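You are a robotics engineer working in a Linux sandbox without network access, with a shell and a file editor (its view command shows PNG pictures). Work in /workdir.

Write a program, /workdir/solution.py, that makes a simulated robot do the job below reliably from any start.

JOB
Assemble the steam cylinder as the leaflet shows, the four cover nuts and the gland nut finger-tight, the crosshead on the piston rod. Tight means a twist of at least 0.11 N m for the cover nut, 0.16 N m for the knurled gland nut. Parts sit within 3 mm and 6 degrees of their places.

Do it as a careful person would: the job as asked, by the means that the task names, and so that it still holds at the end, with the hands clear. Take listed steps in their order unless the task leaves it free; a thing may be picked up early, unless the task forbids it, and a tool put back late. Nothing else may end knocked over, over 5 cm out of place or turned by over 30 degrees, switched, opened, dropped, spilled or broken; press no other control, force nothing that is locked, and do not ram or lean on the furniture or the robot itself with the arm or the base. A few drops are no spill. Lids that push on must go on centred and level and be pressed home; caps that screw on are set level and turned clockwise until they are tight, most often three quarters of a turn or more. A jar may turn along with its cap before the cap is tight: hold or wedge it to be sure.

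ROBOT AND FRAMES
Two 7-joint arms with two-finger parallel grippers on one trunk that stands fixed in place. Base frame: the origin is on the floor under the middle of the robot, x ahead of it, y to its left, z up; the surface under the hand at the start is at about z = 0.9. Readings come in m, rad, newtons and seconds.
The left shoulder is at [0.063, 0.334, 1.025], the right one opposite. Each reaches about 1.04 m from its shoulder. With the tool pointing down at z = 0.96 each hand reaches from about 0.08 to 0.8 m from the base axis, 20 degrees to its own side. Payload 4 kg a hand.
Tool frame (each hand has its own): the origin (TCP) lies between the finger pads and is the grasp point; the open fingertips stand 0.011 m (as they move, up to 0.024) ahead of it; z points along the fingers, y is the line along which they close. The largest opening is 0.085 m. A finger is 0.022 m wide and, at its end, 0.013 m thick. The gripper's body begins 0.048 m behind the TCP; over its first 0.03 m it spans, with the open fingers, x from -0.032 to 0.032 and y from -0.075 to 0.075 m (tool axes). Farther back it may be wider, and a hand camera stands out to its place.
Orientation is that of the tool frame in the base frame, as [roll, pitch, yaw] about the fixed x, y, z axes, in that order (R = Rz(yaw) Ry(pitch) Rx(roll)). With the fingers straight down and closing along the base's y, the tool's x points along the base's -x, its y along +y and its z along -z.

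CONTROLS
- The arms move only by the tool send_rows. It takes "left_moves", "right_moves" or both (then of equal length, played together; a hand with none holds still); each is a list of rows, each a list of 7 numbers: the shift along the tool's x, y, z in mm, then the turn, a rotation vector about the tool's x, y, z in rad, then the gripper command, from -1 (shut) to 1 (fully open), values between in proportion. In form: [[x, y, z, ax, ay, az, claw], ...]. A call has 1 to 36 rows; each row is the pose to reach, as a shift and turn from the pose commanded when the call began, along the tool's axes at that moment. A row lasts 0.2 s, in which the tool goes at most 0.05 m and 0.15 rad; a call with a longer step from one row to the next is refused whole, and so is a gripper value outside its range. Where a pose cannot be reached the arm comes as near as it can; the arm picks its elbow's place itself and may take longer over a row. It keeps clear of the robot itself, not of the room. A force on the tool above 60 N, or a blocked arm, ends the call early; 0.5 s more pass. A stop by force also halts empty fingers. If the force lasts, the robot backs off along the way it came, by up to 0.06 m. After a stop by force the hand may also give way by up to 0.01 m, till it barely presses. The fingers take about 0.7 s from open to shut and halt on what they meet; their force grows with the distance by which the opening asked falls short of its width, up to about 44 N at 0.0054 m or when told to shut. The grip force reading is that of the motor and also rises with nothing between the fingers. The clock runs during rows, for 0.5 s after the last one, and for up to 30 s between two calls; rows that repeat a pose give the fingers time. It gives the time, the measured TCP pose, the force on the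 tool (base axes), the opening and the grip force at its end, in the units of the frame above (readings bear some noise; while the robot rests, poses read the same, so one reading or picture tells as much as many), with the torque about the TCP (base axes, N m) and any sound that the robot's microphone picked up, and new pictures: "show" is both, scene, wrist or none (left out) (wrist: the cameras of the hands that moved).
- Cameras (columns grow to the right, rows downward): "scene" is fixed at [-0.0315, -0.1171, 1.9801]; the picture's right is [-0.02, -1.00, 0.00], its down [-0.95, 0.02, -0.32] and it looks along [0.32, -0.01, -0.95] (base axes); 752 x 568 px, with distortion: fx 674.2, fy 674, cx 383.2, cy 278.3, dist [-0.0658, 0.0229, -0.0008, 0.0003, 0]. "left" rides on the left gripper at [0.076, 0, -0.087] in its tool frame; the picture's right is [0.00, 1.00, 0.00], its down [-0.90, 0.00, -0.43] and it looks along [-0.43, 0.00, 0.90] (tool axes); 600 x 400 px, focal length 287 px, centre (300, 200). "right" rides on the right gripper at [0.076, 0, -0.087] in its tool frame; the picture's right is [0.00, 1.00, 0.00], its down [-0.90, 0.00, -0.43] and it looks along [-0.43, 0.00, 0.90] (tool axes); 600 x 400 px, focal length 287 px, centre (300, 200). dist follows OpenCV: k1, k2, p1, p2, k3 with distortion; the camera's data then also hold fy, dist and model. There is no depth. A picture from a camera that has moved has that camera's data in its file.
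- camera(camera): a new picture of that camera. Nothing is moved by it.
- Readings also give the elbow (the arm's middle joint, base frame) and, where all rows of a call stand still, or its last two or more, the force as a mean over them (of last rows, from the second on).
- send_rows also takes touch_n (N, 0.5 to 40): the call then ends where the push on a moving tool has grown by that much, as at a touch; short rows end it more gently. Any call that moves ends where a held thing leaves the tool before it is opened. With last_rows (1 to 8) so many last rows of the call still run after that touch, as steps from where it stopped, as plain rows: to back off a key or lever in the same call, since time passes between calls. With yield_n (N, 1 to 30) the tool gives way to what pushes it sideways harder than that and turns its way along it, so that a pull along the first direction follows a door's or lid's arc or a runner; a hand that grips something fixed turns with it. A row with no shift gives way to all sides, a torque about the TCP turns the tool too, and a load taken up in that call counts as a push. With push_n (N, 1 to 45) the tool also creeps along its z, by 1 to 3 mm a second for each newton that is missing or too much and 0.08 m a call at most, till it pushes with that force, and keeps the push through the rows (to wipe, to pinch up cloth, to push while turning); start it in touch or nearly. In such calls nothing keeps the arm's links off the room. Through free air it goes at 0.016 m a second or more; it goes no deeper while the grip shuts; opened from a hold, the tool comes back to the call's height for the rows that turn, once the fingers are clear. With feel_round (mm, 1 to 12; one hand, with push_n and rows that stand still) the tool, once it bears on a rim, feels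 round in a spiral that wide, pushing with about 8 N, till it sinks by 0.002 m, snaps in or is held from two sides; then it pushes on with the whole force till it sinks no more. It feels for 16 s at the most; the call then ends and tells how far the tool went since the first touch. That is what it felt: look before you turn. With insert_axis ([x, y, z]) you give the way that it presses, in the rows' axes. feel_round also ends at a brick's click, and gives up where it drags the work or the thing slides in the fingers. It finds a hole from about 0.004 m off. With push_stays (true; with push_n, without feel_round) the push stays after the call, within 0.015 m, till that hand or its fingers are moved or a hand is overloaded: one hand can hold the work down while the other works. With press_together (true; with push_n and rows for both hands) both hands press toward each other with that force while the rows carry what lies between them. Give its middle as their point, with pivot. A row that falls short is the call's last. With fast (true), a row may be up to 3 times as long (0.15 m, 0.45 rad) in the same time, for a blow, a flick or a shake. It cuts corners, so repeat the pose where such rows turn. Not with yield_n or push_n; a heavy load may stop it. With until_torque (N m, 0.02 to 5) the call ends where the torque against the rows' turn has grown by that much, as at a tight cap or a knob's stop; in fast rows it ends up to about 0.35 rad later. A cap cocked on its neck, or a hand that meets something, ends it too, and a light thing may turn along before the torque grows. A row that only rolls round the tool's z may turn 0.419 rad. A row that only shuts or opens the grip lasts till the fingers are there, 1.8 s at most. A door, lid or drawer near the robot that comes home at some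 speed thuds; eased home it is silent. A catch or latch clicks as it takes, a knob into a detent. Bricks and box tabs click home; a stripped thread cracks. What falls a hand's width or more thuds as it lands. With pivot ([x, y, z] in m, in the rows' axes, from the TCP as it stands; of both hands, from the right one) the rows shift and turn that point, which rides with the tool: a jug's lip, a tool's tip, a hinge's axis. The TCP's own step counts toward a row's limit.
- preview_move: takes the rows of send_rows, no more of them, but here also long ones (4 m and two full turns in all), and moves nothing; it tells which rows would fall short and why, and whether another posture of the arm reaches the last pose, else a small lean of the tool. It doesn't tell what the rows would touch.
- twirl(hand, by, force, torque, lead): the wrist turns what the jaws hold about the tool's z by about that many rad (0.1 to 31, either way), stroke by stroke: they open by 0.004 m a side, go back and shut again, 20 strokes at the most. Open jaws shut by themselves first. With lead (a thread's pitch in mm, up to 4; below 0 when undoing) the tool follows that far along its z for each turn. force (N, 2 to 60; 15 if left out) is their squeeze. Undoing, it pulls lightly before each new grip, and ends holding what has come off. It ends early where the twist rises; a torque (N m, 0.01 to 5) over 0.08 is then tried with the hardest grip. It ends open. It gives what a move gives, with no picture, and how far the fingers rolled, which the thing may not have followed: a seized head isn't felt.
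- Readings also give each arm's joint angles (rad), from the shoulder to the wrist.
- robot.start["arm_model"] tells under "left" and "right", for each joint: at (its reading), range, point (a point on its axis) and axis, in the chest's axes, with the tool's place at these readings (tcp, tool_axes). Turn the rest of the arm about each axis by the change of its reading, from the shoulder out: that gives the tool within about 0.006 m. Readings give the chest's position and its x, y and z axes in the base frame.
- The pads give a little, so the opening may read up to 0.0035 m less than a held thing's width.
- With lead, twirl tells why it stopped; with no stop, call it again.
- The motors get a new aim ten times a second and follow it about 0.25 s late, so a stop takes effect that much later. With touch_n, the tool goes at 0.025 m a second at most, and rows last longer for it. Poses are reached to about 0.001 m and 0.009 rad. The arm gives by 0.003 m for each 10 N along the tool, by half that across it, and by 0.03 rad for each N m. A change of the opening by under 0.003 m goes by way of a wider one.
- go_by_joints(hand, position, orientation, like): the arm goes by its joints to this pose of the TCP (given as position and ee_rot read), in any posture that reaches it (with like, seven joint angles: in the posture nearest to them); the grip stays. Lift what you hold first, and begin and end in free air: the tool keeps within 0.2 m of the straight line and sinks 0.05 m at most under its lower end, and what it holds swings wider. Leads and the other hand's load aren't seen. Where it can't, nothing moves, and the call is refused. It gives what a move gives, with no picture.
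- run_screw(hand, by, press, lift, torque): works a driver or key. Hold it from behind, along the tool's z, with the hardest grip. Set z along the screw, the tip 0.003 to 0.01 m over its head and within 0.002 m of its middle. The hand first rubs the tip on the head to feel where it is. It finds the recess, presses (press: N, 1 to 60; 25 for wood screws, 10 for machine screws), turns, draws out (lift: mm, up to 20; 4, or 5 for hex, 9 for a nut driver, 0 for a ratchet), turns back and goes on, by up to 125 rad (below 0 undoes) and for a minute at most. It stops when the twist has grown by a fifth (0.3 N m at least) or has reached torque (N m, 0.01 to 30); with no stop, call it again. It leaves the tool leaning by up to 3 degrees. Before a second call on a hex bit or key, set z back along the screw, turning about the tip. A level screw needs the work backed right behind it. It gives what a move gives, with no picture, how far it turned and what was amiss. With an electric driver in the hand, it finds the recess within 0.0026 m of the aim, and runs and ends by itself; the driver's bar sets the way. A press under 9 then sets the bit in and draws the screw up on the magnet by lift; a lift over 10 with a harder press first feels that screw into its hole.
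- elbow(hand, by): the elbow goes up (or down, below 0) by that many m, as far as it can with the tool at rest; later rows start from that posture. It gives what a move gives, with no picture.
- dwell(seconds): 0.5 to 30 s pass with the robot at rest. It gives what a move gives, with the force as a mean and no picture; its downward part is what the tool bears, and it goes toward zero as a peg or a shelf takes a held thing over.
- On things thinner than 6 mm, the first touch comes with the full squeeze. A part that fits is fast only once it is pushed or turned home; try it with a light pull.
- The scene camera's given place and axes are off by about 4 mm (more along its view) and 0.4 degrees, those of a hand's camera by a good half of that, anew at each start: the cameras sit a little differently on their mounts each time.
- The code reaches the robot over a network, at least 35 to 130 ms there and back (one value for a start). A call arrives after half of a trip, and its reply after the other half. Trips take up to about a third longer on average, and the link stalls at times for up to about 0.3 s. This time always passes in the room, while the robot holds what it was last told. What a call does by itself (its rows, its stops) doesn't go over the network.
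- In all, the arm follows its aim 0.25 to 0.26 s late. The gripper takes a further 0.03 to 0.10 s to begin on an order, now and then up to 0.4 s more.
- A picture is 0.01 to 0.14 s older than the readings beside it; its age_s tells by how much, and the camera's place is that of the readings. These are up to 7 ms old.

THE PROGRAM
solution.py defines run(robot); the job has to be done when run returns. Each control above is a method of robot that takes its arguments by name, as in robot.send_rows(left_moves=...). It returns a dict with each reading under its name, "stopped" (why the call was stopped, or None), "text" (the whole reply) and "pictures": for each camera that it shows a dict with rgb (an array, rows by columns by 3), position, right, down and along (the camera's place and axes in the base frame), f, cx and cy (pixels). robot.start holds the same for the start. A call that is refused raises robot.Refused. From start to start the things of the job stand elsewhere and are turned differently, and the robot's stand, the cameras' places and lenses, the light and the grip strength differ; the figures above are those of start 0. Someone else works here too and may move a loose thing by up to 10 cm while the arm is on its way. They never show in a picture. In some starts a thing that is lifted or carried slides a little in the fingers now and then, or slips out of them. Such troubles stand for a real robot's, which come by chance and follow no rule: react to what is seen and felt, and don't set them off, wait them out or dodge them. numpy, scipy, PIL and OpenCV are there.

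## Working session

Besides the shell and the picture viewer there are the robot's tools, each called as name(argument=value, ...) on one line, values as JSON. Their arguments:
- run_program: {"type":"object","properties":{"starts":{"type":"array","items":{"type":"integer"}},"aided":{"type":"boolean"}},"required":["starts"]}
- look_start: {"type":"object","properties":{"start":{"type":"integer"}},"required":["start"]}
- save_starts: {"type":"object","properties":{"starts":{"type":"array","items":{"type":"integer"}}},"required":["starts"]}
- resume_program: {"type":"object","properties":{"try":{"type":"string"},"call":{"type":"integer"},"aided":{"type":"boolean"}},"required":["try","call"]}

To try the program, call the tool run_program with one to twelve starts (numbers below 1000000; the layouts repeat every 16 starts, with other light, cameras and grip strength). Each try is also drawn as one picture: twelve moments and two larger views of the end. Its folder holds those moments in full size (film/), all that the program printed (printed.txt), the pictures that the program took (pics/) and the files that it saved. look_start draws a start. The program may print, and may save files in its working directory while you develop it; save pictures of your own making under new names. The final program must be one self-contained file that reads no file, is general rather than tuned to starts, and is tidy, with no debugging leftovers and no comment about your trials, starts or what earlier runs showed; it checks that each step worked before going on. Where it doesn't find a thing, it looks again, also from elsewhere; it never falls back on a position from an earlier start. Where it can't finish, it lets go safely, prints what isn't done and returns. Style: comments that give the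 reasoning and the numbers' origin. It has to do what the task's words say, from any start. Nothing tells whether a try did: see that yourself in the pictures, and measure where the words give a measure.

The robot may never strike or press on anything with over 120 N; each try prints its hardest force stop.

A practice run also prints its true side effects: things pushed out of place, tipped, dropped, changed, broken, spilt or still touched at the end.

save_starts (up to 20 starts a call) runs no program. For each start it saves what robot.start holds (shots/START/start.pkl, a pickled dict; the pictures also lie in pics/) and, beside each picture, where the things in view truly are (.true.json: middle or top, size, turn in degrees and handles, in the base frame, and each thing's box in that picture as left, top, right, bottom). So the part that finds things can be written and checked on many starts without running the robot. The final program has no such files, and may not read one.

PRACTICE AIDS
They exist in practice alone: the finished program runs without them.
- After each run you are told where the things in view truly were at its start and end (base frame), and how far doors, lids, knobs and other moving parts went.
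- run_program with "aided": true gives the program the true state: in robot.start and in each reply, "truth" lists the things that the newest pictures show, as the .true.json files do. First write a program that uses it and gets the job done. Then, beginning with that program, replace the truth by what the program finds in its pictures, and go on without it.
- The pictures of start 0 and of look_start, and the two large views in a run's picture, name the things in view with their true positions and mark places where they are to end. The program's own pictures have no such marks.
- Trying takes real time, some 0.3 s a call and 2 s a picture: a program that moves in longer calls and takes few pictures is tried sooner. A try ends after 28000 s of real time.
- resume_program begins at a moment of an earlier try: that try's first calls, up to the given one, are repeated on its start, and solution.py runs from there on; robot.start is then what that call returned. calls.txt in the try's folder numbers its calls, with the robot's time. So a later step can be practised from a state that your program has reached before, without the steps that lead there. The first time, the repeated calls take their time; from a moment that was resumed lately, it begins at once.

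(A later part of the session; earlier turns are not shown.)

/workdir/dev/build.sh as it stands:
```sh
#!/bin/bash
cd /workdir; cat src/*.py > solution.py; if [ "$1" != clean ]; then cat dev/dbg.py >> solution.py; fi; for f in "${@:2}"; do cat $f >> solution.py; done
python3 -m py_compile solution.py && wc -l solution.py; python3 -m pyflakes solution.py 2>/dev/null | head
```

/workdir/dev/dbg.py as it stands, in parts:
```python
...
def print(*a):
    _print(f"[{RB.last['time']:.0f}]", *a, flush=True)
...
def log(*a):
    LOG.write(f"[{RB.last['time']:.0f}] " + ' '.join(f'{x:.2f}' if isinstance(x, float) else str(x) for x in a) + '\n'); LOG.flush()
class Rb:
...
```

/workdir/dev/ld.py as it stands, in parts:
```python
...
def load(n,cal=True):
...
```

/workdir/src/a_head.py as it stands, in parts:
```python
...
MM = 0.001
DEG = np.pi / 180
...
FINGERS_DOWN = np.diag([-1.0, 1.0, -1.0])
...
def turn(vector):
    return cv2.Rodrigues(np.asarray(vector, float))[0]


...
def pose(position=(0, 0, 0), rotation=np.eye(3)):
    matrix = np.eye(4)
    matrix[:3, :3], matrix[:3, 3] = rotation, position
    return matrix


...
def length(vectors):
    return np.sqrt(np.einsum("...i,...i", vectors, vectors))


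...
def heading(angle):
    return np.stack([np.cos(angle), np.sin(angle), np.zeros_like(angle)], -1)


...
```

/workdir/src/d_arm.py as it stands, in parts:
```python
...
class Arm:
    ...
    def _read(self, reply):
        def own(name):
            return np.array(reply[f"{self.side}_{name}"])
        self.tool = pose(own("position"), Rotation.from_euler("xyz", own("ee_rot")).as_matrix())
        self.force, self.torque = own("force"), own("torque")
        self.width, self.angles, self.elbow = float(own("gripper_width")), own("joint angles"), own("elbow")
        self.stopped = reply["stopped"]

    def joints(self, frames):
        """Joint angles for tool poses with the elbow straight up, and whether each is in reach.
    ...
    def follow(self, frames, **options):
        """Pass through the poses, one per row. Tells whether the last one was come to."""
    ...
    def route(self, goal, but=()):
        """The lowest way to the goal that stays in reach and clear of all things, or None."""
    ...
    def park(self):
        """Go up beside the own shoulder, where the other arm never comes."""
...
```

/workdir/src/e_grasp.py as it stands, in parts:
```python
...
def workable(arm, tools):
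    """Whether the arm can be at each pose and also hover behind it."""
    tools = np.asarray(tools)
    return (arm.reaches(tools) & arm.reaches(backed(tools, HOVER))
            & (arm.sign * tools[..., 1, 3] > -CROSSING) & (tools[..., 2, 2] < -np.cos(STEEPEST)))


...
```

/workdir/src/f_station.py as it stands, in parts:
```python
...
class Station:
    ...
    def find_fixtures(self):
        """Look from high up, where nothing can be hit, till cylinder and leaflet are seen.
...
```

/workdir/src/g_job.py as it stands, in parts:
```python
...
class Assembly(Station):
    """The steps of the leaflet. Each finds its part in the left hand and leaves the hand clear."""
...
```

```bash
cd /workdir; echo ==2; awk '/^\[13[0-9][0-9]\]|^\[1[4-9][0-9][0-9]\]/' runs/021_start2/log.txt | cut -c1-260; echo ==5; sed -n '10,200p' runs/021_start5/log.txt | cut -c1-330
```

```text
==2
[1307] seated gland nut 0.80 [-0.6  0.7 -0.2] 0.92 true-est [-0.3 -0.3  0.7] tilt 0 dyaw 0 z 1.033
[1307] take crosshead[-18, -182, 25]T57 0.60 left cost 9.92 lean 4.94 cpu 71.59
[1312] sight crosshead[-18, -182, 25]T57 0.65 pic 76 moved 0.98 true-est [ 0.6 -0.3  1.3] tilt 57 dyaw 1 z 0.892
[1316] sight crosshead[-17, -181, 25]T56 0.47 pic 77 moved 2.33 true-est [-0.3 -0.9  1.1] tilt 57 dyaw -3 z 0.892
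[1322] took True 25.70
[1331] set down crosshead[-90, -420, 27] 1.00
[1331] take crosshead[-90, -420, 27] 1.00 left cost 0.10 lean 0.00 cpu 72.25
[1335] TROUBLE the crosshead is not where it was pic 78 call 813
[1360]    call 818 go_by_joints right {}  F [ 0.6  0.3 -0.3] at [ 252.8 -189.5 1125.9]
[1377] stock crosshead[-86, -410, 21]T89 0.59 missing []
[1377] take crosshead[-86, -410, 21]T89 0.59 left cost 11.00 lean 28.80 cpu 76.60
[1392] sight crosshead[-86, -411, 21]T88 0.67 pic 83 moved 2.68 true-est [0.5 0.4 1. ] tilt 90 dyaw 65 z 0.9
[1395] sight crosshead[-86, -410, 21]T90 0.69 pic 84 moved 2.20 true-est [ 1.1 -0.4  1. ] tilt 90 dyaw 86 z 0.9
[1401] took True 25.40
[1411] set down crosshead[-90, -420, 27] 1.00
[1411] take crosshead[-90, -420, 27] 1.00 left cost 0.06 lean 0.00 cpu 77.25
[1416] TROUBLE the crosshead is not where it was pic 85 call 844
[1448] stock crosshead[-24, -386, 21]T89 0.52 missing []
[1448] take crosshead[-24, -386, 21]T89 0.52 left cost 12.88 lean 6.58 cpu 83.14
[1461]    call 857 go_by_joints right {}  F [-0.1  0.8 -1.1] at [ 209.9 -550.1 1220.2]
[1471] sight crosshead[-24, -386, 21]T89 0.56 pic 90 moved 2.12 true-est [ 1.1 -0.2  0.8] tilt 90 dyaw 71 z 0.9
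[1474] sight crosshead[-24, -386, 21]T88 0.55 pic 91 moved 1.73 true-est [ 0.3 -0.   0.8] tilt 90 dyaw 24 z 0.9
[1480] took True 25.50
[1492]    SOUND 871 ['heard: thud']
[1492] set down crosshead[-90, -420, 27] 1.00
[1492] take crosshead[-90, -420, 27] 1.00 left cost 0.06 lean 0.00 cpu 84.18
[1497] sight crosshead[-88, -416, 27]T180 0.67 pic 92 moved 73.36 true-est [ 0.3 -0.8  0.2] tilt 180 dyaw 0 z 0.9
[1497] took False 30.70
[1497] take crosshead[-88, -416, 27]T180 0.67 left cost 16.58 lean 45.02 cpu 84.63
[1500] sight crosshead[-87, -415, 27]T179 0.76 pic 93 moved 1.14 true-est [-0.2 -1.1  0.2] tilt 180 dyaw -0 z 0.9
[1503] sight crosshead[-88, -414, 27]T179 0.62 pic 94 moved 1.54 true-est [ 0.2 -0.9 -0.1] tilt 180 dyaw -2 z 0.9
[1511] took True 25.40
[1516]    call 885 send_rows left {} row 24 the arm was blocked (upper arm on something outside) F [ 0.2  1.2 -3.2] at [ 283.2 -183.7  965.9]
[1516] TROUBLE the left arm was stopped on its way: stopped in row 24 (left hand): the arm was blocked (upper arm on something outside); the commanded pose is now the measured one pic 94 call 885
[1522]    call 887 send_rows left {'touch_n': np.float64(6.208556315786401)} row 15 the force on the tool changed by as much as was asked F [ 0.2 -0.2 -2.8] at [ 265.5 -190.7  932.7]
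[1525] set down crosshead[-90, -420, 23]T84 1.00
[1525] take crosshead[-90, -420, 23]T84 1.00 left cost 11.26 lean 16.50 cpu 85.54
[1531] sight crosshead[-90, -420, 23]T86 0.67 pic 95 moved 1.34 true-est [ 1.9  1.9 -1. ] tilt 90 dyaw 4 z 0.9
[1534] sight crosshead[-89, -419, 23]T90 0.66 pic 96 moved 4.07 true-est [ 1.   0.2 -0.7] tilt 90 dyaw 31 z 0.9
[1536] took False 31.30
[1536] take crosshead[-89, -419, 23]T90 0.66 left cost 11.24 lean 22.08 cpu 85.89
[1537] sight crosshead[-89, -418, 23]T90 0.65 pic 97 moved 0.72 true-est [ 1.  -0.1 -0.7] tilt 90 dyaw -54 z 0.9
[1540] sight crosshead[-89, -418, 22]T90 0.63 pic 98 moved 0.63 true-est [ 0.8 -0.1 -0.5] tilt 90 dyaw 48 z 0.9
[1546] took True 25.60
[1555]    call 904 send_rows left {'touch_n': np.float64(6.208556315786401)} row 15 the force on the tool changed by as much as was asked F [-0.6  0.2 -3. ] at [ 268.6 -183.8  949.2]
[1558] set down crosshead[-90, -420, 27] 1.00
[1558] take crosshead[-90, -420, 27] 1.00 left cost 0.05 lean 0.00 cpu 86.41
[1562] sight crosshead[-87, -413, 27] 0.67 pic 99 moved 57.22 true-est [ 0.4 -0.1  0.2] tilt 0 dyaw 1 z 0.9
[1562] took False 53.00
[1562] take crosshead[-87, -413, 27] 0.67 left cost 0.00 lean 0.01 cpu 86.82
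[1564] sight crosshead[-87, -413, 27] 0.69 pic 100 moved 0.54 true-est [0.2 0.1 0.3] tilt 0 dyaw 0 z 0.9
[1567] sight crosshead[-87, -413, 27] 0.69 pic 101 moved 0.20 true-est [0.4 0.1 0.4] tilt 0 dyaw 0 z 0.9
[1571] grip crosshead 0.65 pic 102 d [-0.   0.4  0.2] turn [-0.2 -0.4  0.4] true-est [ 0.5 -0.5  0.3] tilt 0 dyaw 1 z 0.9 w 44.00
[1573] took True 44.00
[1583]    call 919 go_by_joints left {}  F [ 0.3 -0.1 -3. ] at [ 355.4  229.7 1129.2]
[1583] grip crosshead 0.30 pic 103 d [ 0.8 -0.2 -6.4] turn [-0.1  0.7  1.4] true-est [ 1.1 -0.6 13.6] tilt 4 dyaw 1 z 1.101 w 44.50
[1583] TROUBLE the crosshead has shifted or tipped in the fingers pic 103 call 920
[1594] set down crosshead[-90, -420, 27] 1.00
[1594] take crosshead[-90, -420, 27] 1.00 left cost 0.00 lean 0.00 cpu 87.81
[1596] sight crosshead[-90, -424, 27] 0.68 pic 104 moved 3.92 true-est [ 0.5 -0.5  0.2] tilt 0 dyaw 0 z 0.9
[1599] sight crosshead[-90, -424, 27] 0.67 pic 105 moved 0.22 true-est [ 0.6 -0.4  0.3] tilt 0 dyaw 0 z 0.9
[1603] grip crosshead 0.65 pic 106 d [0.1 0.3 0.2] turn [-0.1 -0.5 -0. ] true-est [ 0.5 -0.6  0.6] tilt 0 dyaw 0 z 0.9 w 44.10
[1605] took True 44.10
[1609] grip crosshead 0.67 pic 107 d [-0.6  0.1  1.3] turn [ 0.1 -0.   0.2] true-est [-0.1 -0.7  1.8] tilt 0 dyaw -0 z 1.082 w 44.10
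[1614] slide gate 16.00 gap -1.46 F [-0.7  1.5 -4. ]
[1615]    call 939 send_rows left {'touch_n': 12} row 3 the force on the tool changed by as much as was asked F [-1.1 -0.6 -3. ] at [ 355.1  229.8 1099. ]
[1624] seated crosshead 0.69 [ 0.2  0.  -0.3] 0.35 true-est [ 0.7 -0.2  0.2] tilt 0 dyaw -0 z 1.051
[1628] end cpu 88.85 MB 269 pics 109 calls 946
==5
[115] grip gasket 0.75 pic 20 d [-1.   1.   0.1] turn [ 0.3  0.2 -0. ] true-est [-0.6 -0.6  0.4] tilt 0 dyaw -0 z 0.914 w 31.80
[117] took True 31.80
[120] grip gasket 0.73 pic 21 d [-0.3  0.4  0.1] turn [ 0.3  0.1 -0.3] true-est [-0.8 -1.1  0.7] tilt 0 dyaw -0 z 1.042 w 31.80
[129] slide gate 16.63 gap -2.35 F [-0.7  0.2 -1.6]
[143] seated gasket 0.77 [-0.8  1.   0.2] 0.60 true-est [-1.  -0.1  0.2] tilt 0 dyaw 0 z 1.0
[143] take piston[186, 170, 73] 0.71 left cost 0.00 lean 0.09 cpu 37.55
[146] sight piston[186, 170, 73] 0.78 pic 24 moved 0.24 true-est [-0.3 -0.9 -0.7] tilt 0 dyaw 0 z 0.9
[149] sight piston[186, 170, 73] 0.79 pic 25 moved 0.17 true-est [-0.1 -0.9 -0.7] tilt 0 dyaw 0 z 0.9
[154] grip piston 0.78 pic 26 d [0.4 1.4 0.1] turn [-0.2 -0.2  0.2] true-est [-0.5 -1.2  0.4] tilt 0 dyaw 0 z 0.9 w 13.80
[156] took True 13.80
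[158]    SOUND 81 ['heard: thud']
[158]    call 81 send_rows left {} row 11 the held thing left the tool F [ 0.2  0.  -0.2] at [ 458.3   83.1 1175.9]
[158] TROUBLE the left arm was stopped on its way: stopped in row 11 (left hand): the held thing left the tool; the commanded pose is now the measured one pic 26 call 81
[175] stock cover[84, 302, 22] 0.71 nut[-139, -415, 7] 0.78 crosshead[-61, -339, 35] 0.76 ring[-43, -396, 4] 0.90 ring[150, -60, 4] 0.84 bush[-145, 59, 4] 0.78 nut[-32, -235, 4] 0.76 nut[-68, -500, 4] 0.76 nut[-115, -256, 12] 0.74 piston[-78, 105, 20]T100 0.62 nut[-116, 80, 7]T92 0.61 missing []
[175] drag piston[-78, 105, 20]T100 0.62
[212] stock cover[84, 302, 22] 0.71 nut[-139, -415, 7] 0.78 crosshead[-61, -339, 35] 0.76 ring[-43, -396, 4] 0.90 ring[150, -60, 4] 0.84 nut[-32, -235, 4] 0.76 nut[-68, -500, 4] 0.76 nut[-115, -256, 12] 0.74 bush[-145, 59, 4] 0.80 nut[-111, 54, 9]T98 0.61 missing ['piston']
[275] stock cover[84, 302, 22] 0.70 nut[-139, -414, 7] 0.79 crosshead[-60, -339, 35] 0.74 ring[-43, -396, 4] 0.88 ring[150, -60, 4] 0.84 bush[-146, 59, 4] 0.77 nut[-68, -500, 4] 0.79 nut[-32, -235, 4] 0.75 nut[-115, -256, 12] 0.75 nut[-117, 80, 8]T90 0.60 missing ['piston']
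[318]    call 141 go_by_joints left {}  F [ 0.4 -0.2 -0.4] at [ 598.1  413.5 1092.4]
[364] stock cover[84, 302, 22] 0.72 piston[-74, 102, 20]T100 0.50 nut[-139, -414, 7] 0.78 crosshead[-61, -339, 35] 0.73 ring[-43, -396, 4] 0.89 ring[151, -60, 4] 0.83 bush[-146, 59, 4] 0.77 nut[-68, -500, 4] 0.79 nut[-115, -256, 12] 0.78 nut[-32, -235, 4] 0.77 nut[260, 14, 9]T70 0.59 missing []
[364] drag piston[-74, 102, 20]T100 0.50
[390]    call 169 go_by_joints right {}  F [-1.2  0.1 -0.1] at [ 210.4 -549.9 1220.3]
[419]    call 176 go_by_joints left {}  F [ 0.1 -0.5 -0.6] at [ 370.   183.2 1126.6]
[430] stock cover[84, 302, 22] 0.72 nut[-139, -414, 7] 0.78 crosshead[-61, -339, 35] 0.73 ring[-43, -396, 4] 0.89 ring[151, -60, 4] 0.83 nut[-68, -500, 4] 0.79 nut[-115, -256, 12] 0.78 nut[-32, -235, 4] 0.77 nut[260, 14, 9]T70 0.59 bush[-145, 59, 4] 0.81 missing ['piston']
[491] stock cover[84, 302, 22] 0.70 nut[-139, -414, 8] 0.80 crosshead[-61, -339, 35] 0.74 ring[-43, -396, 4] 0.89 ring[150, -60, 4] 0.83 bush[-146, 59, 4] 0.77 nut[-68, -500, 4] 0.80 nut[-32, -235, 4] 0.74 nut[-115, -256, 12] 0.73 nut[256, 19, 8]T49 0.53 missing ['piston']
[531]    call 222 go_by_joints left {}  F [-0.1  0.1  0.1] at [ 598.5  413.9 1092.6]
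[575] stock cover[84, 302, 22] 0.71 nut[-139, -414, 7] 0.79 crosshead[-61, -339, 35] 0.72 ring[-43, -396, 4] 0.88 ring[151, -60, 4] 0.82 bush[-146, 59, 4] 0.78 nut[-115, -256, 12] 0.79 nut[-68, -500, 4] 0.78 nut[-32, -235, 4] 0.78 nut[260, 13, 9]T70 0.61 missing ['piston']
[631]    call 265 go_by_joints left {}  F [-0.6 -0.3 -0.7] at [ 443.8  106.  1115.6]
[663] stock nut[-139, -413, 7] 0.79 crosshead[-60, -339, 35] 0.74 ring[-43, -396, 4] 0.88 ring[150, -60, 4] 0.80 bush[-145, 59, 5] 0.78 nut[-68, -500, 4] 0.77 nut[-31, -235, 4] 0.74 nut[-114, -255, 12] 0.71 nut[300, 46, 6]T36 0.54 missing ['back cover', 'piston']
[689] end cpu 154.02 MB 280 pics 103 calls 282
```

```bash
cd /workdir; echo ==13; sed -n '1,200p' runs/021_start13/log.txt | grep -v -E "slide|seated" | cut -c1-300 | head -70; echo ==15; tail -22 runs/021_start15/log.txt | cut -c1-260
```

```text
==13
[6]    call 3 go_by_joints right {}  F [0. 0. 0.] at [ 269.9 -250.2 1220.5]
[12] fixtures 0.56 0.51 pics 2
[41] measure cylinder 0.74 [ 2.7 -0.8 -0.5]
[71] measure leaflet 0.75 [ 0.4 -3.1  0.1]
[71] stock gasket[-95, 180, 15] 0.84 cover[114, 311, 22] 0.75 piston[138, -23, 73] 0.76 nut[-89, -408, 7] 0.78 crosshead[-95, -477, 27] 0.72 ring[-139, -62, 4] 0.85 ring[-112, 49, 4] 0.85 bush[119, 73, 4] 0.81 nut[35, 67, 14] 0.78 nut[-93, -352, 12] 0.75 nut[-98, -265, 12] 0.73 nut[62, -81, 9]T44 0.
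[71] survey [406.4  30.8 900. ] 0.04 leaflet[96, -361, 132] 0.51 ['board[-101, -240, 6] 0.46'] cpu 36.59 MB 271
[71] take gasket[-95, 180, 15] 0.84 left cost 0.02 lean 0.03 cpu 36.68
[103] sight gasket[-95, 180, 15] 0.81 pic 16 moved 0.69 true-est [-0.5 -0.6  0.2] tilt 0 dyaw -0 z 0.914
[106] sight gasket[-95, 179, 15] 0.79 pic 17 moved 0.57 true-est [-0.5 -0.2  0.2] tilt 0 dyaw -0 z 0.914
[111] grip gasket 0.77 pic 18 d [-0.6  0.8 -0.2] turn [ 0.   0.3 -0.4] true-est [-1.1 -0.5  0.4] tilt 0 dyaw 1 z 0.914 w 32.20
[113] took True 32.20
[116] grip gasket 0.73 pic 19 d [0.1 0.2 0.2] turn [ 0.  -0.2 -0.2] true-est [-0.5 -0.3  0. ] tilt 0 dyaw 0 z 1.043 w 32.20
[140] take piston[138, -23, 73] 0.76 left cost 0.00 lean 0.05 cpu 38.20
[142] sight piston[138, -23, 73] 0.73 pic 22 moved 0.44 true-est [-0.2 -1.1 -0.6] tilt 0 dyaw 0 z 0.9
[145] sight piston[138, -22, 73] 0.75 pic 23 moved 0.33 true-est [-0.3 -1.4 -0.5] tilt 0 dyaw 0 z 0.9
[150] grip piston 0.71 pic 24 d [1.4 0.6 0. ] turn [0.  0.6 0.1] true-est [-0.6 -1.4  0.3] tilt 0 dyaw 0 z 0.9 w 13.90
[152] took True 13.90
[155] grip piston 0.78 pic 25 d [-0.1  0.4  2.8] turn [-0.2 -0.1 -0. ] true-est [-1.1 -1.4 -0.5] tilt 0 dyaw 0 z 1.039 w 13.90
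[181] drag nut[62, -81, 9]T44 0.73
[224] stock cover[114, 311, 22] 0.75 nut[-89, -408, 7] 0.78 crosshead[-95, -477, 27] 0.72 ring[-139, -62, 4] 0.85 ring[-112, 49, 4] 0.85 bush[119, 73, 4] 0.81 nut[35, 67, 14] 0.78 nut[-93, -352, 12] 0.75 nut[-98, -265, 12] 0.73 nut[61, -81, 9]T43 0.73 missing []
[224] drag nut[61, -81, 9]T43 0.73
[262] stock cover[114, 311, 22] 0.75 nut[-89, -408, 7] 0.78 crosshead[-95, -477, 27] 0.72 ring[-139, -62, 4] 0.85 ring[-112, 49, 4] 0.85 bush[119, 73, 4] 0.81 nut[35, 67, 14] 0.78 nut[-93, -352, 12] 0.75 nut[-98, -265, 12] 0.73 nut[61, -81, 9]T43 0.73 missing []
[262] drag nut[61, -81, 9]T43 0.73
[303] stock cover[114, 311, 22] 0.75 nut[-89, -408, 7] 0.78 crosshead[-95, -477, 27] 0.72 ring[-139, -62, 4] 0.85 ring[-112, 49, 4] 0.85 bush[119, 73, 4] 0.81 nut[35, 67, 14] 0.78 nut[-93, -352, 12] 0.75 nut[-98, -265, 12] 0.73 nut[60, -81, 9]T43 0.73 missing []
[303] drag nut[60, -81, 9]T43 0.73
[323]    call 131 send_rows left {'touch_n': 3} row 7 the force on the tool changed by as much as was asked F [-0.2 -0.3  0.9] at [461.  -46.2 941.1]
[346] stock cover[114, 311, 22] 0.75 nut[-89, -408, 7] 0.78 crosshead[-95, -477, 27] 0.72 ring[-139, -62, 4] 0.85 ring[-112, 49, 4] 0.85 bush[119, 73, 4] 0.81 nut[35, 67, 14] 0.78 nut[-93, -352, 12] 0.75 nut[-98, -265, 12] 0.73 nut[65, -85, 4] 0.79 missing []
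[346] drag nut[65, -85, 4] 0.79
[362] TROUBLE there is no clear way for the right arm pic 43 call 144
[362] drag nut[65, -85, 4] 0.79
[362] TROUBLE there is no clear way for the right arm pic 43 call 144
[362] drag nut[65, -85, 4] 0.79
[362] TROUBLE there is no clear way for the right arm pic 43 call 144
[362] drag nut[65, -85, 4] 0.79
[362] TROUBLE there is no clear way for the right arm pic 43 call 144
[362] drag nut[65, -85, 4] 0.79
[362] TROUBLE there is no clear way for the right arm pic 43 call 144
[362] drag nut[65, -85, 4] 0.79
[362] TROUBLE there is no clear way for the right arm pic 43 call 144
[362] drag nut[65, -85, 4] 0.79
[362] TROUBLE there is no clear way for the right arm pic 43 call 144
[362] drag nut[65, -85, 4] 0.79
[362] TROUBLE there is no clear way for the right arm pic 43 call 144
[362] end cpu 146.73 MB 271 pics 43 calls 144
==15
[1131]    call 694 send_rows left {'push_n': 5, 'feel_round': 4} row 2 it sank and bears again, or is held from two sides F [1.5 0.1 0.3] at [ 454.3   30.  1066.9]
[1132] slide gate 24.00 gap -0.55 F [2.3 0.2 2. ]
[1137]    call 699 send_rows left {'touch_n': 8} row 10 the force on the tool changed by as much as was asked F [ 0.7 -1.1  1.5] at [ 453.4   29.6 1067.5]
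[1137] proud 0.20
[1139] take ring[152, -97, 4] 0.84 right cost 7.33 lean 0.00 cpu 60.17
[1148]    call 702 go_by_joints left {}  F [-0.4  0.5  0. ] at [ 209.6  550.3 1220. ]
[1148] TROUBLE there is no clear way for the right arm pic 67 call 702
[1148] take ring[152, -97, 4] 0.84 right cost 7.33 lean 0.00 cpu 62.46
[1148] TROUBLE there is no clear way for the right arm pic 67 call 702
[1148] take ring[152, -97, 4] 0.84 right cost 7.33 lean 0.00 cpu 64.59
[1148] TROUBLE there is no clear way for the right arm pic 67 call 702
[1148] take ring[152, -97, 4] 0.84 right cost 7.33 lean 0.00 cpu 66.60
[1148] TROUBLE there is no clear way for the right arm pic 67 call 702
[1148] take ring[152, -97, 4] 0.84 right cost 7.33 lean 0.00 cpu 68.72
[1148] TROUBLE there is no clear way for the right arm pic 67 call 702
[1148] take ring[152, -97, 4] 0.84 right cost 7.33 lean 0.00 cpu 70.74
[1148] TROUBLE there is no clear way for the right arm pic 67 call 702
[1148] take ring[152, -97, 4] 0.84 right cost 7.33 lean 0.00 cpu 73.62
[1148] TROUBLE there is no clear way for the right arm pic 67 call 702
[1148] take ring[152, -97, 4] 0.84 right cost 7.33 lean 0.00 cpu 75.95
[1148] TROUBLE there is no clear way for the right arm pic 67 call 702
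[1148] end cpu 76.73 MB 279 pics 67 calls 702
```

```bash
cd /workdir; grep -n "\.elbow(" dev/*.py runs/*/solution.py | head; sed -n '880,890p' runs/021_start2/calls.txt | cut -c1-300; awk '/^\[([0-9]|[0-9][0-9]|[123][0-9][0-9])\]/' runs/021_start2/log.txt | grep -E "take|set down|drag|TROUBLE|stock|go_by|SOUND" | cut -c1-200; cat dev/fake.py; cat dev/ld.py
```

```text
880 1503.5 s camera
881 1504.4 s send_rows
882 1506.6 s send_rows
883 1507.5 s send_rows
884 1510.7 s send_rows
885 1516.2 s send_rows
886 1517.8 s send_rows
887 1521.7 s send_rows
888 1523.0 s send_rows
889 1524.8 s send_rows
890 1531.0 s send_rows
[32]    call 15 go_by_joints left {}  F [-0.4 -1.1 -0.7] at [ 282.6  430.6 1115. ]
[82]    call 39 go_by_joints right {}  F [ 0.2 -0.6 -0.3] at [ 243.5 -169.7 1096.4]
[86] stock gasket[-95, 180, 15] 0.81 cover[116, 364, 22] 0.65 piston[133, 109, 73] 0.67 nut[-105, -411, 7] 0.76 crosshead[-18, -182, 25]T57 0.60 ring[-35, -382, 4] 0.80 bush[-51, -437, 4] 0.75 ring[-1
[86] take gasket[-95, 180, 15] 0.81 left cost 0.01 lean 0.05 cpu 39.99
[172] take piston[133, 109, 73] 0.67 left cost 0.01 lean 0.08 cpu 41.52
[214] drag nut[-73, 12, 10]T67 0.59
[214] TROUBLE the cover nut lies where the fingers cannot get at it pic 27 call 98
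[235] stock cover[116, 364, 22] 0.65 nut[-105, -411, 7] 0.76 crosshead[-18, -182, 25]T57 0.60 ring[-35, -382, 4] 0.80 bush[-51, -437, 4] 0.75 nut[-152, -505, 4] 0.69 nut[-92, -314, 11] 0.64 ring[-147,
[235] take nut[13, -82, 9]T56 0.51 left cost 14.89 lean 18.97 cpu 56.37
[270] set down nut[-130, 50, 4] 1.00
[270] take cover[116, 364, 22] 0.65 left cost 0.01 lean 0.01 cpu 59.03
[316] take nut[-130, 50, 4] 1.00 left cost 0.05 lean 0.00 cpu 60.74
# kinematic stand-in for quick checks of the planning code
import pickle,json,numpy as np,sys,time
from scipy.spatial.transform import Rotation as Rot
class Fake:
    class Refused(Exception): pass
    def __init__(s,n):
        s.start=pickle.load(open(f'/workdir/shots/{n}/start.pkl','rb')); s.r=dict(s.start)
        s.start['truth']=[t for c in ('scene','left','right') for t in json.load(open(f'/workdir/shots/{n}/pics/000_{c}.true.json'))['things']]
    def send_rows(s,**k):
        for h in ('left','right'):
            if h+'_moves' in k:
                rows=np.array(k[h+'_moves']); R=Rot.from_euler('xyz',s.r[h+'_ee_rot']); prev=np.zeros(7); assert len(rows)<=36
                for row in rows:
                    a=(Rot.from_rotvec(prev[3:6]).inv()*Rot.from_rotvec(row[3:6])).as_rotvec()
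                    assert np.linalg.norm(row[:3]-prev[:3])<=50.01 and (np.linalg.norm(a)<=0.15 or (abs(a[:2]).max()<1e-9 and abs(a[2])<0.419)),(row,prev); prev=row
                s.r[h+'_position']=s.r[h+'_position']+R.apply(row[:3]/1000); s.r[h+'_ee_rot']=(R*Rot.from_rotvec(row[3:6])).as_euler('xyz'); s.r[h+'_gripper_width']=(row[6]+1)*0.0425
                s.r['time']+=0.2*len(rows)+0.5
        return dict(s.r)
    def go_by_joints(s,**k): return dict(s.r)
    def camera(s,camera): return dict(s.r)
if __name__=='__main__':
    import os; os.chdir('/tmp'); g={}; exec(open('/workdir/solution.py').read(),g)
    for n in map(int,sys.argv[1:]): print('--',n); g['run'](Fake(n))
import pickle,time,sys,os
os.environ.setdefault('OMP_NUM_THREADS','1'); os.environ.setdefault('OPENBLAS_NUM_THREADS','1')
for f in sorted(os.listdir('/workdir/src')):
    if f.endswith('.py'): exec(compile(open('/workdir/src/'+f).read(),f,'exec'))
cv2.setNumThreads(1)
np.set_printoptions(precision=4,suppress=True,linewidth=200)
def load(n,cal=True):
    S=pickle.load(open(f'/workdir/data/{n}/shots.pkl','rb')); C,T=pickle.load(open(f'/workdir/data/{n}/truth.pkl','rb'))
    lens={p['side']:Lens(p,p['tool']) for p in S[:2]}
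    if cal:
        for s,e in pickle.load(open(f'/workdir/data/{n}/cal.pkl','rb')).items(): lens[s].error=e
    V=[]
    for p in S:
        v=View(p,lens[p['side']],p['w']); v.side,v.tag,v.rgb=p['side'],p['tag'],p['rgb']; V.append(v)
    return V,C,T,lens
def tour(V,side=None): return [v for v in V if not v.tag.startswith('close') and side in(None,v.side)]
SH={'piston with rod':PISTON,'copper gasket':GASKET,'back cover':COVER,'neck bush':BUSH,'packing ring':RING,'crosshead':CROSSHEAD,'cover nut':NUT,'knurled gland nut':GLAND}
def draw(view,things,bench,centre=None,half=40,sc=4):
    im=view.rgb[:,:,::-1].copy()
    if centre is not None:
        c=view.project(centre).round(); im=cv2.getRectSubPix(im,(2*half+1,2*half+1),tuple(map(float,c))); o=c-half
    else: o=np.zeros(2)
    im=cv2.resize(im,None,fx=sc,fy=sc,interpolation=cv2.INTER_CUBIC)
    for t in things:
        pts=t.shape.outline(within(t.frame,view.eye))[0]; pts=carried(t.frame,pts); pts=pts[view.shows(pts)]
        for u in (view.project(pts)-o+0.5)*sc-0.5: cv2.circle(im,tuple((u*16).astype(int)),14,(0,255,0),-1,cv2.LINE_AA,4)
    return im
def sheet(ims,cols,out='v/m.png'):
    ims=list(ims)
    while len(ims)%cols: ims.append(ims[0]*0)
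    cv2.imwrite(out,np.vstack([np.hstack(ims[i:i+cols]) for i in range(0,len(ims),cols)]))
def label(im,t): cv2.putText(im,t,(2,12),0,0.45,(0,0,255),1); return im
def station(n,C,big=True):
    b=Bench(); F=pickle.load(open(f'/workdir/data/{n}/big.pkl','rb')); del F[3]
    b.things=[Thing(s,f) for s,f in zip((CYLINDER,LEAFLET,BOARD,COVER,GASKET,PISTON),F)][:6 if big else 3]+[Thing(VICE,F[0])]
    return b
```

View /workdir/runs/021_start2/film.png

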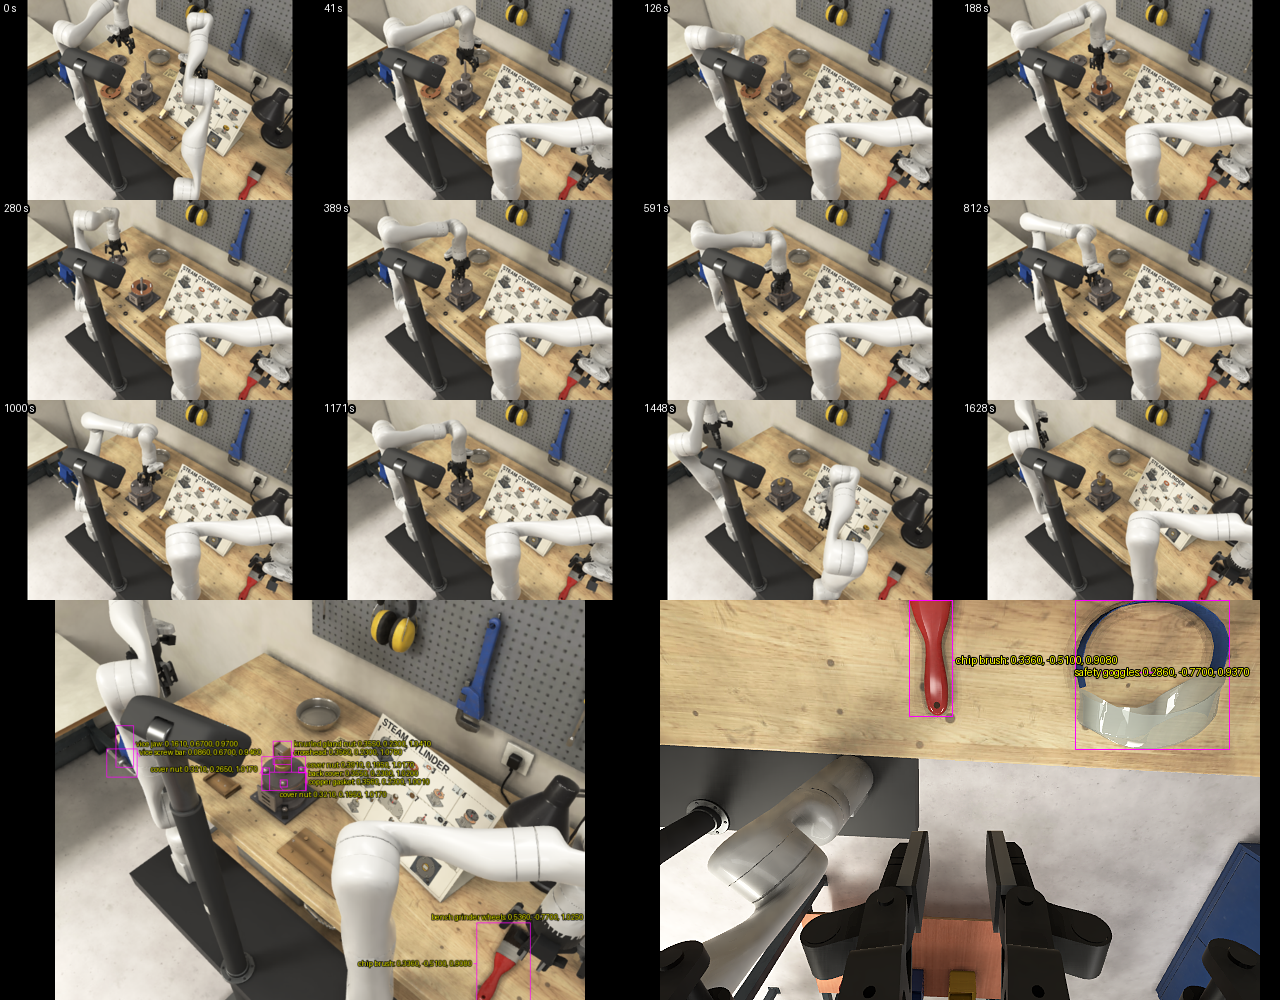

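```bash
cd /workdir; echo ==11; awk '/^\[(2|3)[0-9][0-9]\]|^\[1(19|2[0-9]|3[0-3])[0-9]\]/' runs/021_start11/log.txt | grep -v -E "stroke|tight|slide|seated" | cut -c1-190 | sed 's/the force on the tool changed by as much as was asked/TOUCH/' | head -60; echo ==10; awk '/^\[(19[0-9]|2[0-9][0-9]|3[0-9][0-9])\]/' runs/021_start10/log.txt | grep -E "take|stock|TROUBLE|set down|drag|SOUND|grip" | cut -c1-170; grep -h SOUND runs/021*/log.txt | sort | uniq -c | sort -rn | head
```

```text
==11
[203] take nut[78, -119, 4] 0.70 left cost 13.19 lean 15.00 cpu 40.66
[210] sight nut[78, -119, 4] 0.77 pic 28 moved 0.52 true-est [-0.6  0.4  0.3] tilt 0 dyaw 1 z 0.9
[213] sight nut[79, -119, 4] 0.75 pic 29 moved 0.13 true-est [-0.7  0.5  0.3] tilt 0 dyaw 1 z 0.9
[216]    call 109 send_rows left {'touch_n': 4} row 8 TOUCH F [-0.1  0.3  0.9] at [433.4 112.3 925.8]
[220] took True 16.90
[228]    call 115 send_rows left {'touch_n': np.float64(4.739346332918477)} row 15 TOUCH F [-0.6  0.5  0.5] at [219.  212.8 927. ]
[231] set down nut[-140, -20, 4] 1.00
[231] take nut[89, -63, 4] 0.71 left cost 10.10 lean 0.00 cpu 46.87
[240] sight nut[90, -63, 4] 0.79 pic 30 moved 0.74 true-est [-0.7  0.1  0.3] tilt 0 dyaw -1 z 0.9
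[244] sight nut[90, -63, 4] 0.74 pic 31 moved 0.42 true-est [-1.1  0.1  0.3] tilt 0 dyaw -1 z 0.9
[249] took True 17.20
[261] set down nut[-100, -240, 12] 1.00
[261] drag bush[32, -71, 14] 0.81
[307] stock cover[58, 228, 22] 0.70 nut[-124, -529, 8] 0.76 crosshead[-105, -408, 27] 0.72 ring[-109, 54, 4] 0.79 nut[-133, -79, 4] 0.76 nut[-128, -359, 10]T47 0.68 nut[-140, -20, 4] 1.00 nu
[307] drag bush[32, -71, 14] 0.78
[327]    call 149 send_rows left {'touch_n': 3} row 8 TOUCH F [0.4 0.7 0.7] at [392.  151.1 942.4]
[355] stock cover[58, 228, 22] 0.70 nut[-124, -529, 8] 0.76 crosshead[-105, -408, 27] 0.72 ring[-109, 54, 4] 0.79 nut[-133, -79, 4] 0.76 nut[-128, -359, 10]T47 0.68 nut[-140, -20, 4] 1.00 nu
[355] take bush[24, -82, 11]T46 0.64 left cost 13.33 lean 17.21 cpu 80.33
[367] sight bush[24, -80, 11]T43 0.73 pic 40 moved 1.95 true-est [-0.4 -0.6 -0.3] tilt 41 dyaw 0 z 0.898
[370] sight bush[24, -80, 11]T43 0.73 pic 41 moved 0.00 true-est [-0.4 -0.6 -0.3] tilt 41 dyaw 0 z 0.898
[375] took True 24.20
[388]    SOUND 175 ['heard: thud']
[389] set down bush[-140, -460, 4] 1.00
[389] take cover[58, 228, 22] 0.70 left cost 0.01 lean 0.02 cpu 83.76
[399] sight cover[66, 225, 22] 0.71 pic 42 moved 11.28 true-est [-0.9  0.6  0.2] tilt 0 dyaw -0 z 0.9
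[399] took False 43.00
[399] take cover[66, 225, 22] 0.71 left cost 0.01 lean 0.02 cpu 84.14
[1193] take bush[-140, -460, 4] 1.00 left cost 0.07 lean 0.00 cpu 94.85
[1198] TROUBLE the neck bush is not where it was pic 67 call 722
[1226]    call 728 go_by_joints right {}  F [-0.2 -0.2  0.6] at [ 203.5 -230.1 1126.7]
[1239]    call 732 go_by_joints right {}  F [-0.3  0.5  0.2] at [ 216.8 -242.3 1126.5]
[1251]    call 737 go_by_joints right {}  F [0.1 0.3 0.5] at [ 216.3 -217.7 1126.5]
[1251] stock ring[-109, 54, 4] 0.79 ring[108, 61, 4] 0.76 nut[-124, -529, 8] 0.79 crosshead[-105, -408, 27] 0.70 bush[-163, -497, 4] 0.81 missing []
[1251] take bush[-163, -497, 4] 0.81 right cost 8.29 lean 7.50 cpu 98.96
[1257] sight bush[-162, -496, 4] 0.81 pic 72 moved 1.04 true-est [-0.2 -0.8 -0.1] tilt 0 dyaw 0 z 0.9
[1260] sight bush[-162, -496, 4] 0.76 pic 73 moved 0.25 true-est [-0.4 -0.7 -0.1] tilt 0 dyaw 0 z 0.9
[1266] took True 24.10
[1279] set down bush[-130, -70, 4] 1.00
[1279] take bush[-130, -70, 4] 1.00 left cost 0.08 lean 0.00 cpu 100.32
[1293]    call 753 go_by_joints right {}  F [0.4 0.  0.7] at [ 209.8 -549.9 1219.5]
[1299] sight bush[-129, -69, 4] 0.79 pic 74 moved 1.25 true-est [-0.   0.1 -0.2] tilt 0 dyaw 0 z 0.9
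[1302] sight bush[-129, -69, 4] 0.73 pic 75 moved 0.30 true-est [-0.2  0.4 -0.1] tilt 0 dyaw 0 z 0.9
[1306] grip neck bush 0.70 pic 76 d [-0.4  0.1  0.1] turn [ 0.  -0.2  0. ] true-est [-1.1  0.5  0.7] tilt 0 dyaw 0 z 0.9 w 24.20
[1308] took True 24.20
[1311] grip neck bush 0.68 pic 77 d [-0.3  0.   0.3] turn [ 0.1 -0.  -0. ] true-est [-0.3 -0.4  0.7] tilt 0 dyaw 0 z 1.083 w 24.20
[1318]    call 772 send_rows left {'touch_n': 3} row 7 TOUCH F [-1.1  0.5  0.3] at [ 357.   231.7 1089.9]
[1322]    call 773 send_rows left {'push_n': 5, 'feel_round': 4} row 2 it sank and bears again, or is held from two sides F [-1.  -0.4  0.7] at [ 356.2  231.5 1067. ]
[1323]    call 774 send_rows left {'touch_n': 3} row 1 TOUCH F [-0.9  0.3  0. ] at [ 356.1  231.5 1067. ]
[1328]    call 778 send_rows left {'touch_n': 8} row 10 TOUCH F [0.1 0.  0.3] at [ 357.1  232.2 1067.1]
[1328] proud -0.00
[1330] take ring[-109, 54, 4] 0.79 left cost 1.46 lean 0.00 cpu 102.04
[1337] sight ring[-109, 54, 4] 0.83 pic 78 moved 0.48 true-est [-0.4 -0.2  0.3] tilt 0 dyaw 0 z 0.9
==10
[194] TROUBLE the cover nut is not where it was pic 29 call 93
[211] stock cover[88, 307, 22] 0.71 nut[-140, -414, 7] 0.76 crosshead[-73, -324, 34] 0.70 ring[-46, -396, 4] 0.86 ring[-76, -478, 4] 0.82 bush[145, 17, 4] 0.78 nut[98, -1
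[211] take nut[4, -111, 4] 0.77 left cost 0.00 lean 0.00 cpu 48.70
[224] grip cover nut 0.00 pic 36 d [0. 0. 0.] turn [-0.  0. -0.] true-est [-0.4 -1.   0.5] tilt 0 dyaw 0 z 0.9 w 17.30
[237] set down nut[-130, -70, 4] 1.00
[237] take nut[-32, -94, 4] 0.76 right cost 10.08 lean 0.00 cpu 54.72
[275] set down nut[-140, -10, 4] 1.00
[275] take nut[98, -1, 4] 0.76 left cost 10.34 lean 7.50 cpu 61.81
[318] set down nut[-130, 50, 4] 1.00
[318] take cover[88, 307, 22] 0.71 left cost 0.01 lean 0.03 cpu 65.60
[332] grip back cover 0.73 pic 43 d [-0.5  0.9 -0.1] turn [-0.4  0.1 -0.1] true-est [-0.6 -0.8  1.2] tilt 0 dyaw 0 z 0.9 w 34.60
[337]    SOUND 160 ['heard: thud']
[337] TROUBLE the left arm was stopped on its way: stopped in row 13 (left hand): the held thing left the tool; the commanded pose is now the measured one pic 43 call 160
[357] stock nut[-140, -414, 7] 0.76 crosshead[-73, -324, 34] 0.70 ring[-46, -396, 4] 0.86 ring[-76, -478, 4] 0.82 bush[145, 17, 4] 0.78 nut[-148, -515, 4] 0.75 cover[43, 
[357] take cover[43, 145, 22] 0.70 left cost 0.01 lean 0.03 cpu 68.78
[368] grip back cover 0.72 pic 50 d [-1.   0.8 -0.1] turn [-0.1 -0.1  0.2] true-est [-0.6 -0.4 -0.2] tilt 0 dyaw 0 z 0.9 w 34.50
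[373] grip back cover 0.68 pic 51 d [-0. -0.  0.] turn [-0.2 -0.1  0. ] true-est [-0.7 -0.8  0.7] tilt 0 dyaw 0 z 1.081 w 34.50
      1 [388]    SOUND 175 ['heard: thud']
      1 [337]    SOUND 160 ['heard: thud']
      1 [158]    SOUND 81 ['heard: thud']
      1 [1492]    SOUND 871 ['heard: thud']
```

```bash
cd /workdir; python3 - <<'E'
import re,glob
for f in sorted(glob.glob('runs/021*/log.txt')):
    L=open(f).read().split('\n'); out=[]; cur=None; n=0
    for i,l in enumerate(L):
        if ' stroke ' in l: n+=1
        if ' tight ' in l:
            m=l.split()
            if m[2]=='0' : cur=[]; out.append((n,cur)); n=0
            cur.append(float(m[4]))
    print(f.split('/')[1],' | '.join(f"{n}:{len(c)} {c[-1]:.2f}" for n,c in out))
E
python3 - <<'E'
import pickle
s=pickle.load(open('/workdir/shots/0/start.pkl','rb'))
import numpy as np
np.set_printoptions(precision=4,suppress=True)
m=s['arm_model']['left']
for k,v in m.items(): print(k,np.array(v))
print(s.keys())
E
python3 -c "
import json
t=json.load(open('/workdir/shots/2/pics/000_scene.true.json'))
for x in t['things'][:6]: print(x)"
```

```text
021_start0 19:4 0.33 | 19:5 0.43 | 19:4 0.39 | 19:4 0.35 | 6:2 0.34
021_start10 19:3 0.31 | 19:4 0.29 | 19:4 0.26 | 19:4 0.33 | 6:7 0.41
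021_start11 19:4 0.30 | 19:4 0.33 | 19:4 0.29 | 19:4 0.38 | 6:3 0.29
021_start12 
021_start13 
021_start15 19:5 0.41 | 19:4 0.39 | 19:3 0.28 | 19:4 0.37
021_start2 19:3 0.33 | 19:3 0.33 | 19:4 0.39 | 19:5 0.38 | 6:4 0.31
021_start3 19:3 0.34 | 19:4 0.35 | 19:4 0.38 | 19:3 0.35 | 6:5 0.34
021_start4 19:3 0.28 | 19:5 0.40 | 19:3 0.34 | 19:3 0.34 | 6:2 0.30
021_start5 
021_start6 
021_start9 
at [ 0.6142  0.5039 -0.0869  0.7809  0.0438  1.8584  2.4639]
range [[-3.0543  3.0543]
 [-2.1991  2.1991]
 [-3.0543  3.0543]
 [ 0.0349  2.5307]
 [-3.0543  3.0543]
 [-2.042   2.042 ]
 [-3.0543  3.0543]]
point [[ 0.06    0.33   -0.1284]
 [ 0.0631  0.3344  0.    ]
 [ 0.1498  0.2811  0.1842]
 [ 0.2287  0.2176  0.3687]
 [ 0.3803  0.0873  0.4281]
 [ 0.4593  0.0235  0.4582]
 [ 0.4592  0.0234  0.2907]]
axis [[ 0.      0.     -1.    ]
 [ 0.5763  0.8172  0.    ]
 [ 0.3945 -0.2782  0.8757]
 [ 0.6363  0.7703 -0.0419]
 [ 0.7469 -0.6015  0.2836]
 [ 0.6272  0.7788  0.    ]
 [ 0.      0.     -1.    ]]
slides [False False False False False False False]
tcp [0.4592 0.0234 0.1487]
tool_axes [[-1.      0.0002  0.    ]
 [ 0.0002  1.      0.    ]
 [ 0.      0.     -1.    ]]
dict_keys(['stopped', 'text', 'time', 'left_position', 'left_ee_rot', 'left_force', 'left_torque', 'left_gripper_width', 'left_grip_force', 'left_joint angles', 'left_elbow', 'right_position', 'right_ee_rot', 'right_force', 'right_torque', 'right_gripper_width', 'right_grip_force', 'right_joint angles', 'right_elbow', 'chest position', 'chest axes', 'pictures', 'arm_model'])
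{'name': 'piston with rod', 'centre': [0.489, 0.339, 0.972], 'size': [0.06, 0.06, 0.145], 'yaw': -61.0, 'tilt': 0, 'foot_top_z': [0.9, 1.045], 'box': [322, 172, 349, 230]}
{'name': 'copper gasket', 'centre': [0.261, 0.41, 0.915], 'size': [0.124, 0.124, 0.002], 'yaw': -90.0, 'tilt': 0, 'foot_top_z': [0.914, 0.916], 'box': [207, 241, 266, 279]}
{'name': 'back cover', 'centre': [0.472, 0.594, 0.922], 'size': [0.124, 0.124, 0.045], 'yaw': -6.0, 'tilt': 0, 'foot_top_z': [0.9, 0.945], 'box': [230, 155, 282, 189]}
{'name': 'packing ring', 'centre': [0.209, 0.218, 0.904], 'size': [0.024, 0.024, 0.008], 'yaw': 24.0, 'tilt': 0, 'foot_top_z': [0.9, 0.908], 'box': [272, 317, 284, 328]}
{'name': 'packing ring', 'centre': [0.321, -0.151, 0.904], 'size': [0.024, 0.024, 0.008], 'yaw': 133.0, 'tilt': 0, 'foot_top_z': [0.9, 0.908]}
{'name': 'crosshead', 'centre': [0.338, 0.048, 0.926], 'size': [0.044, 0.026, 0.054], 'yaw': -1.0, 'tilt': 57, 'foot_top_z': [0.892, 0.959], 'box': [372, 308, 402, 340]}
```

```bash
cd /workdir; cp -r src /workdir/dev/src_021; cat > dev/x1.py <<'E'

import os
def run(robot):
    global RB, LOG
    RB, LOG = Rb(robot), open('log.txt', 'w')
    print(os.getcwd(), os.listdir('.'), [k for k in os.environ if 'START' in k.upper()])
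    job = Assembly(RB)
    job.find_fixtures()
    job.right.park()
    arm = job.left
    def drift():
        a = arm.joints(arm.aim)[0]
        e = arm.shoulder + arm.upper * (np.sin(a[1]) * heading(-arm.sign * a[0]) + np.cos(a[1]) * Z)
        return f'drift {length(arm.elbow - e) / MM:.0f} dz {(arm.elbow - e)[2] / MM:.0f} dq {(arm.angles - a) / DEG} toolerr {length((arm.tool - arm.aim)[:3, 3]) / MM:.1f}'
    rng = np.random.default_rng(1)
    for k in range(8):
        while True:
            goal = pose((rng.uniform(.22, .3), rng.uniform(-.2, .2), 1.04), turn(heading(rng.uniform(0, 7)) * 50 * DEG) @ turn(rng.uniform(0, 7) * Z) @ FINGERS_DOWN)
            frames = arm.route(goal) if workable(arm, goal) else None
            if frames: break
        print('goal', goal[:3, 3] / MM, goal[:3, 2], len(frames), arm.joints(goal)[0] / DEG)
        for i in range(0, len(frames), 8):
            arm.follow(frames[i:i + 8])
            print('  ', i, drift(), arm.stopped)
            if length(arm.elbow - (arm.shoulder + arm.upper * (np.sin(arm.joints(arm.aim)[0][1]) * heading(-arm.sign * arm.joints(arm.aim)[0][0]) + np.cos(arm.joints(arm.aim)[0][1]) * Z))) > 0.04:
                try:
                    r = RB.elbow(hand='left', by=0.3); arm._read(r)
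                    print('    elbow', drift(), r['stopped'], r['text'][:150].replace('\n', '|') if k < 2 else '')
                except robot.Refused as e:
                    print('    refused', e)
E
dev/build.sh x dev/x1.py
```

```text
1882 solution.py
```

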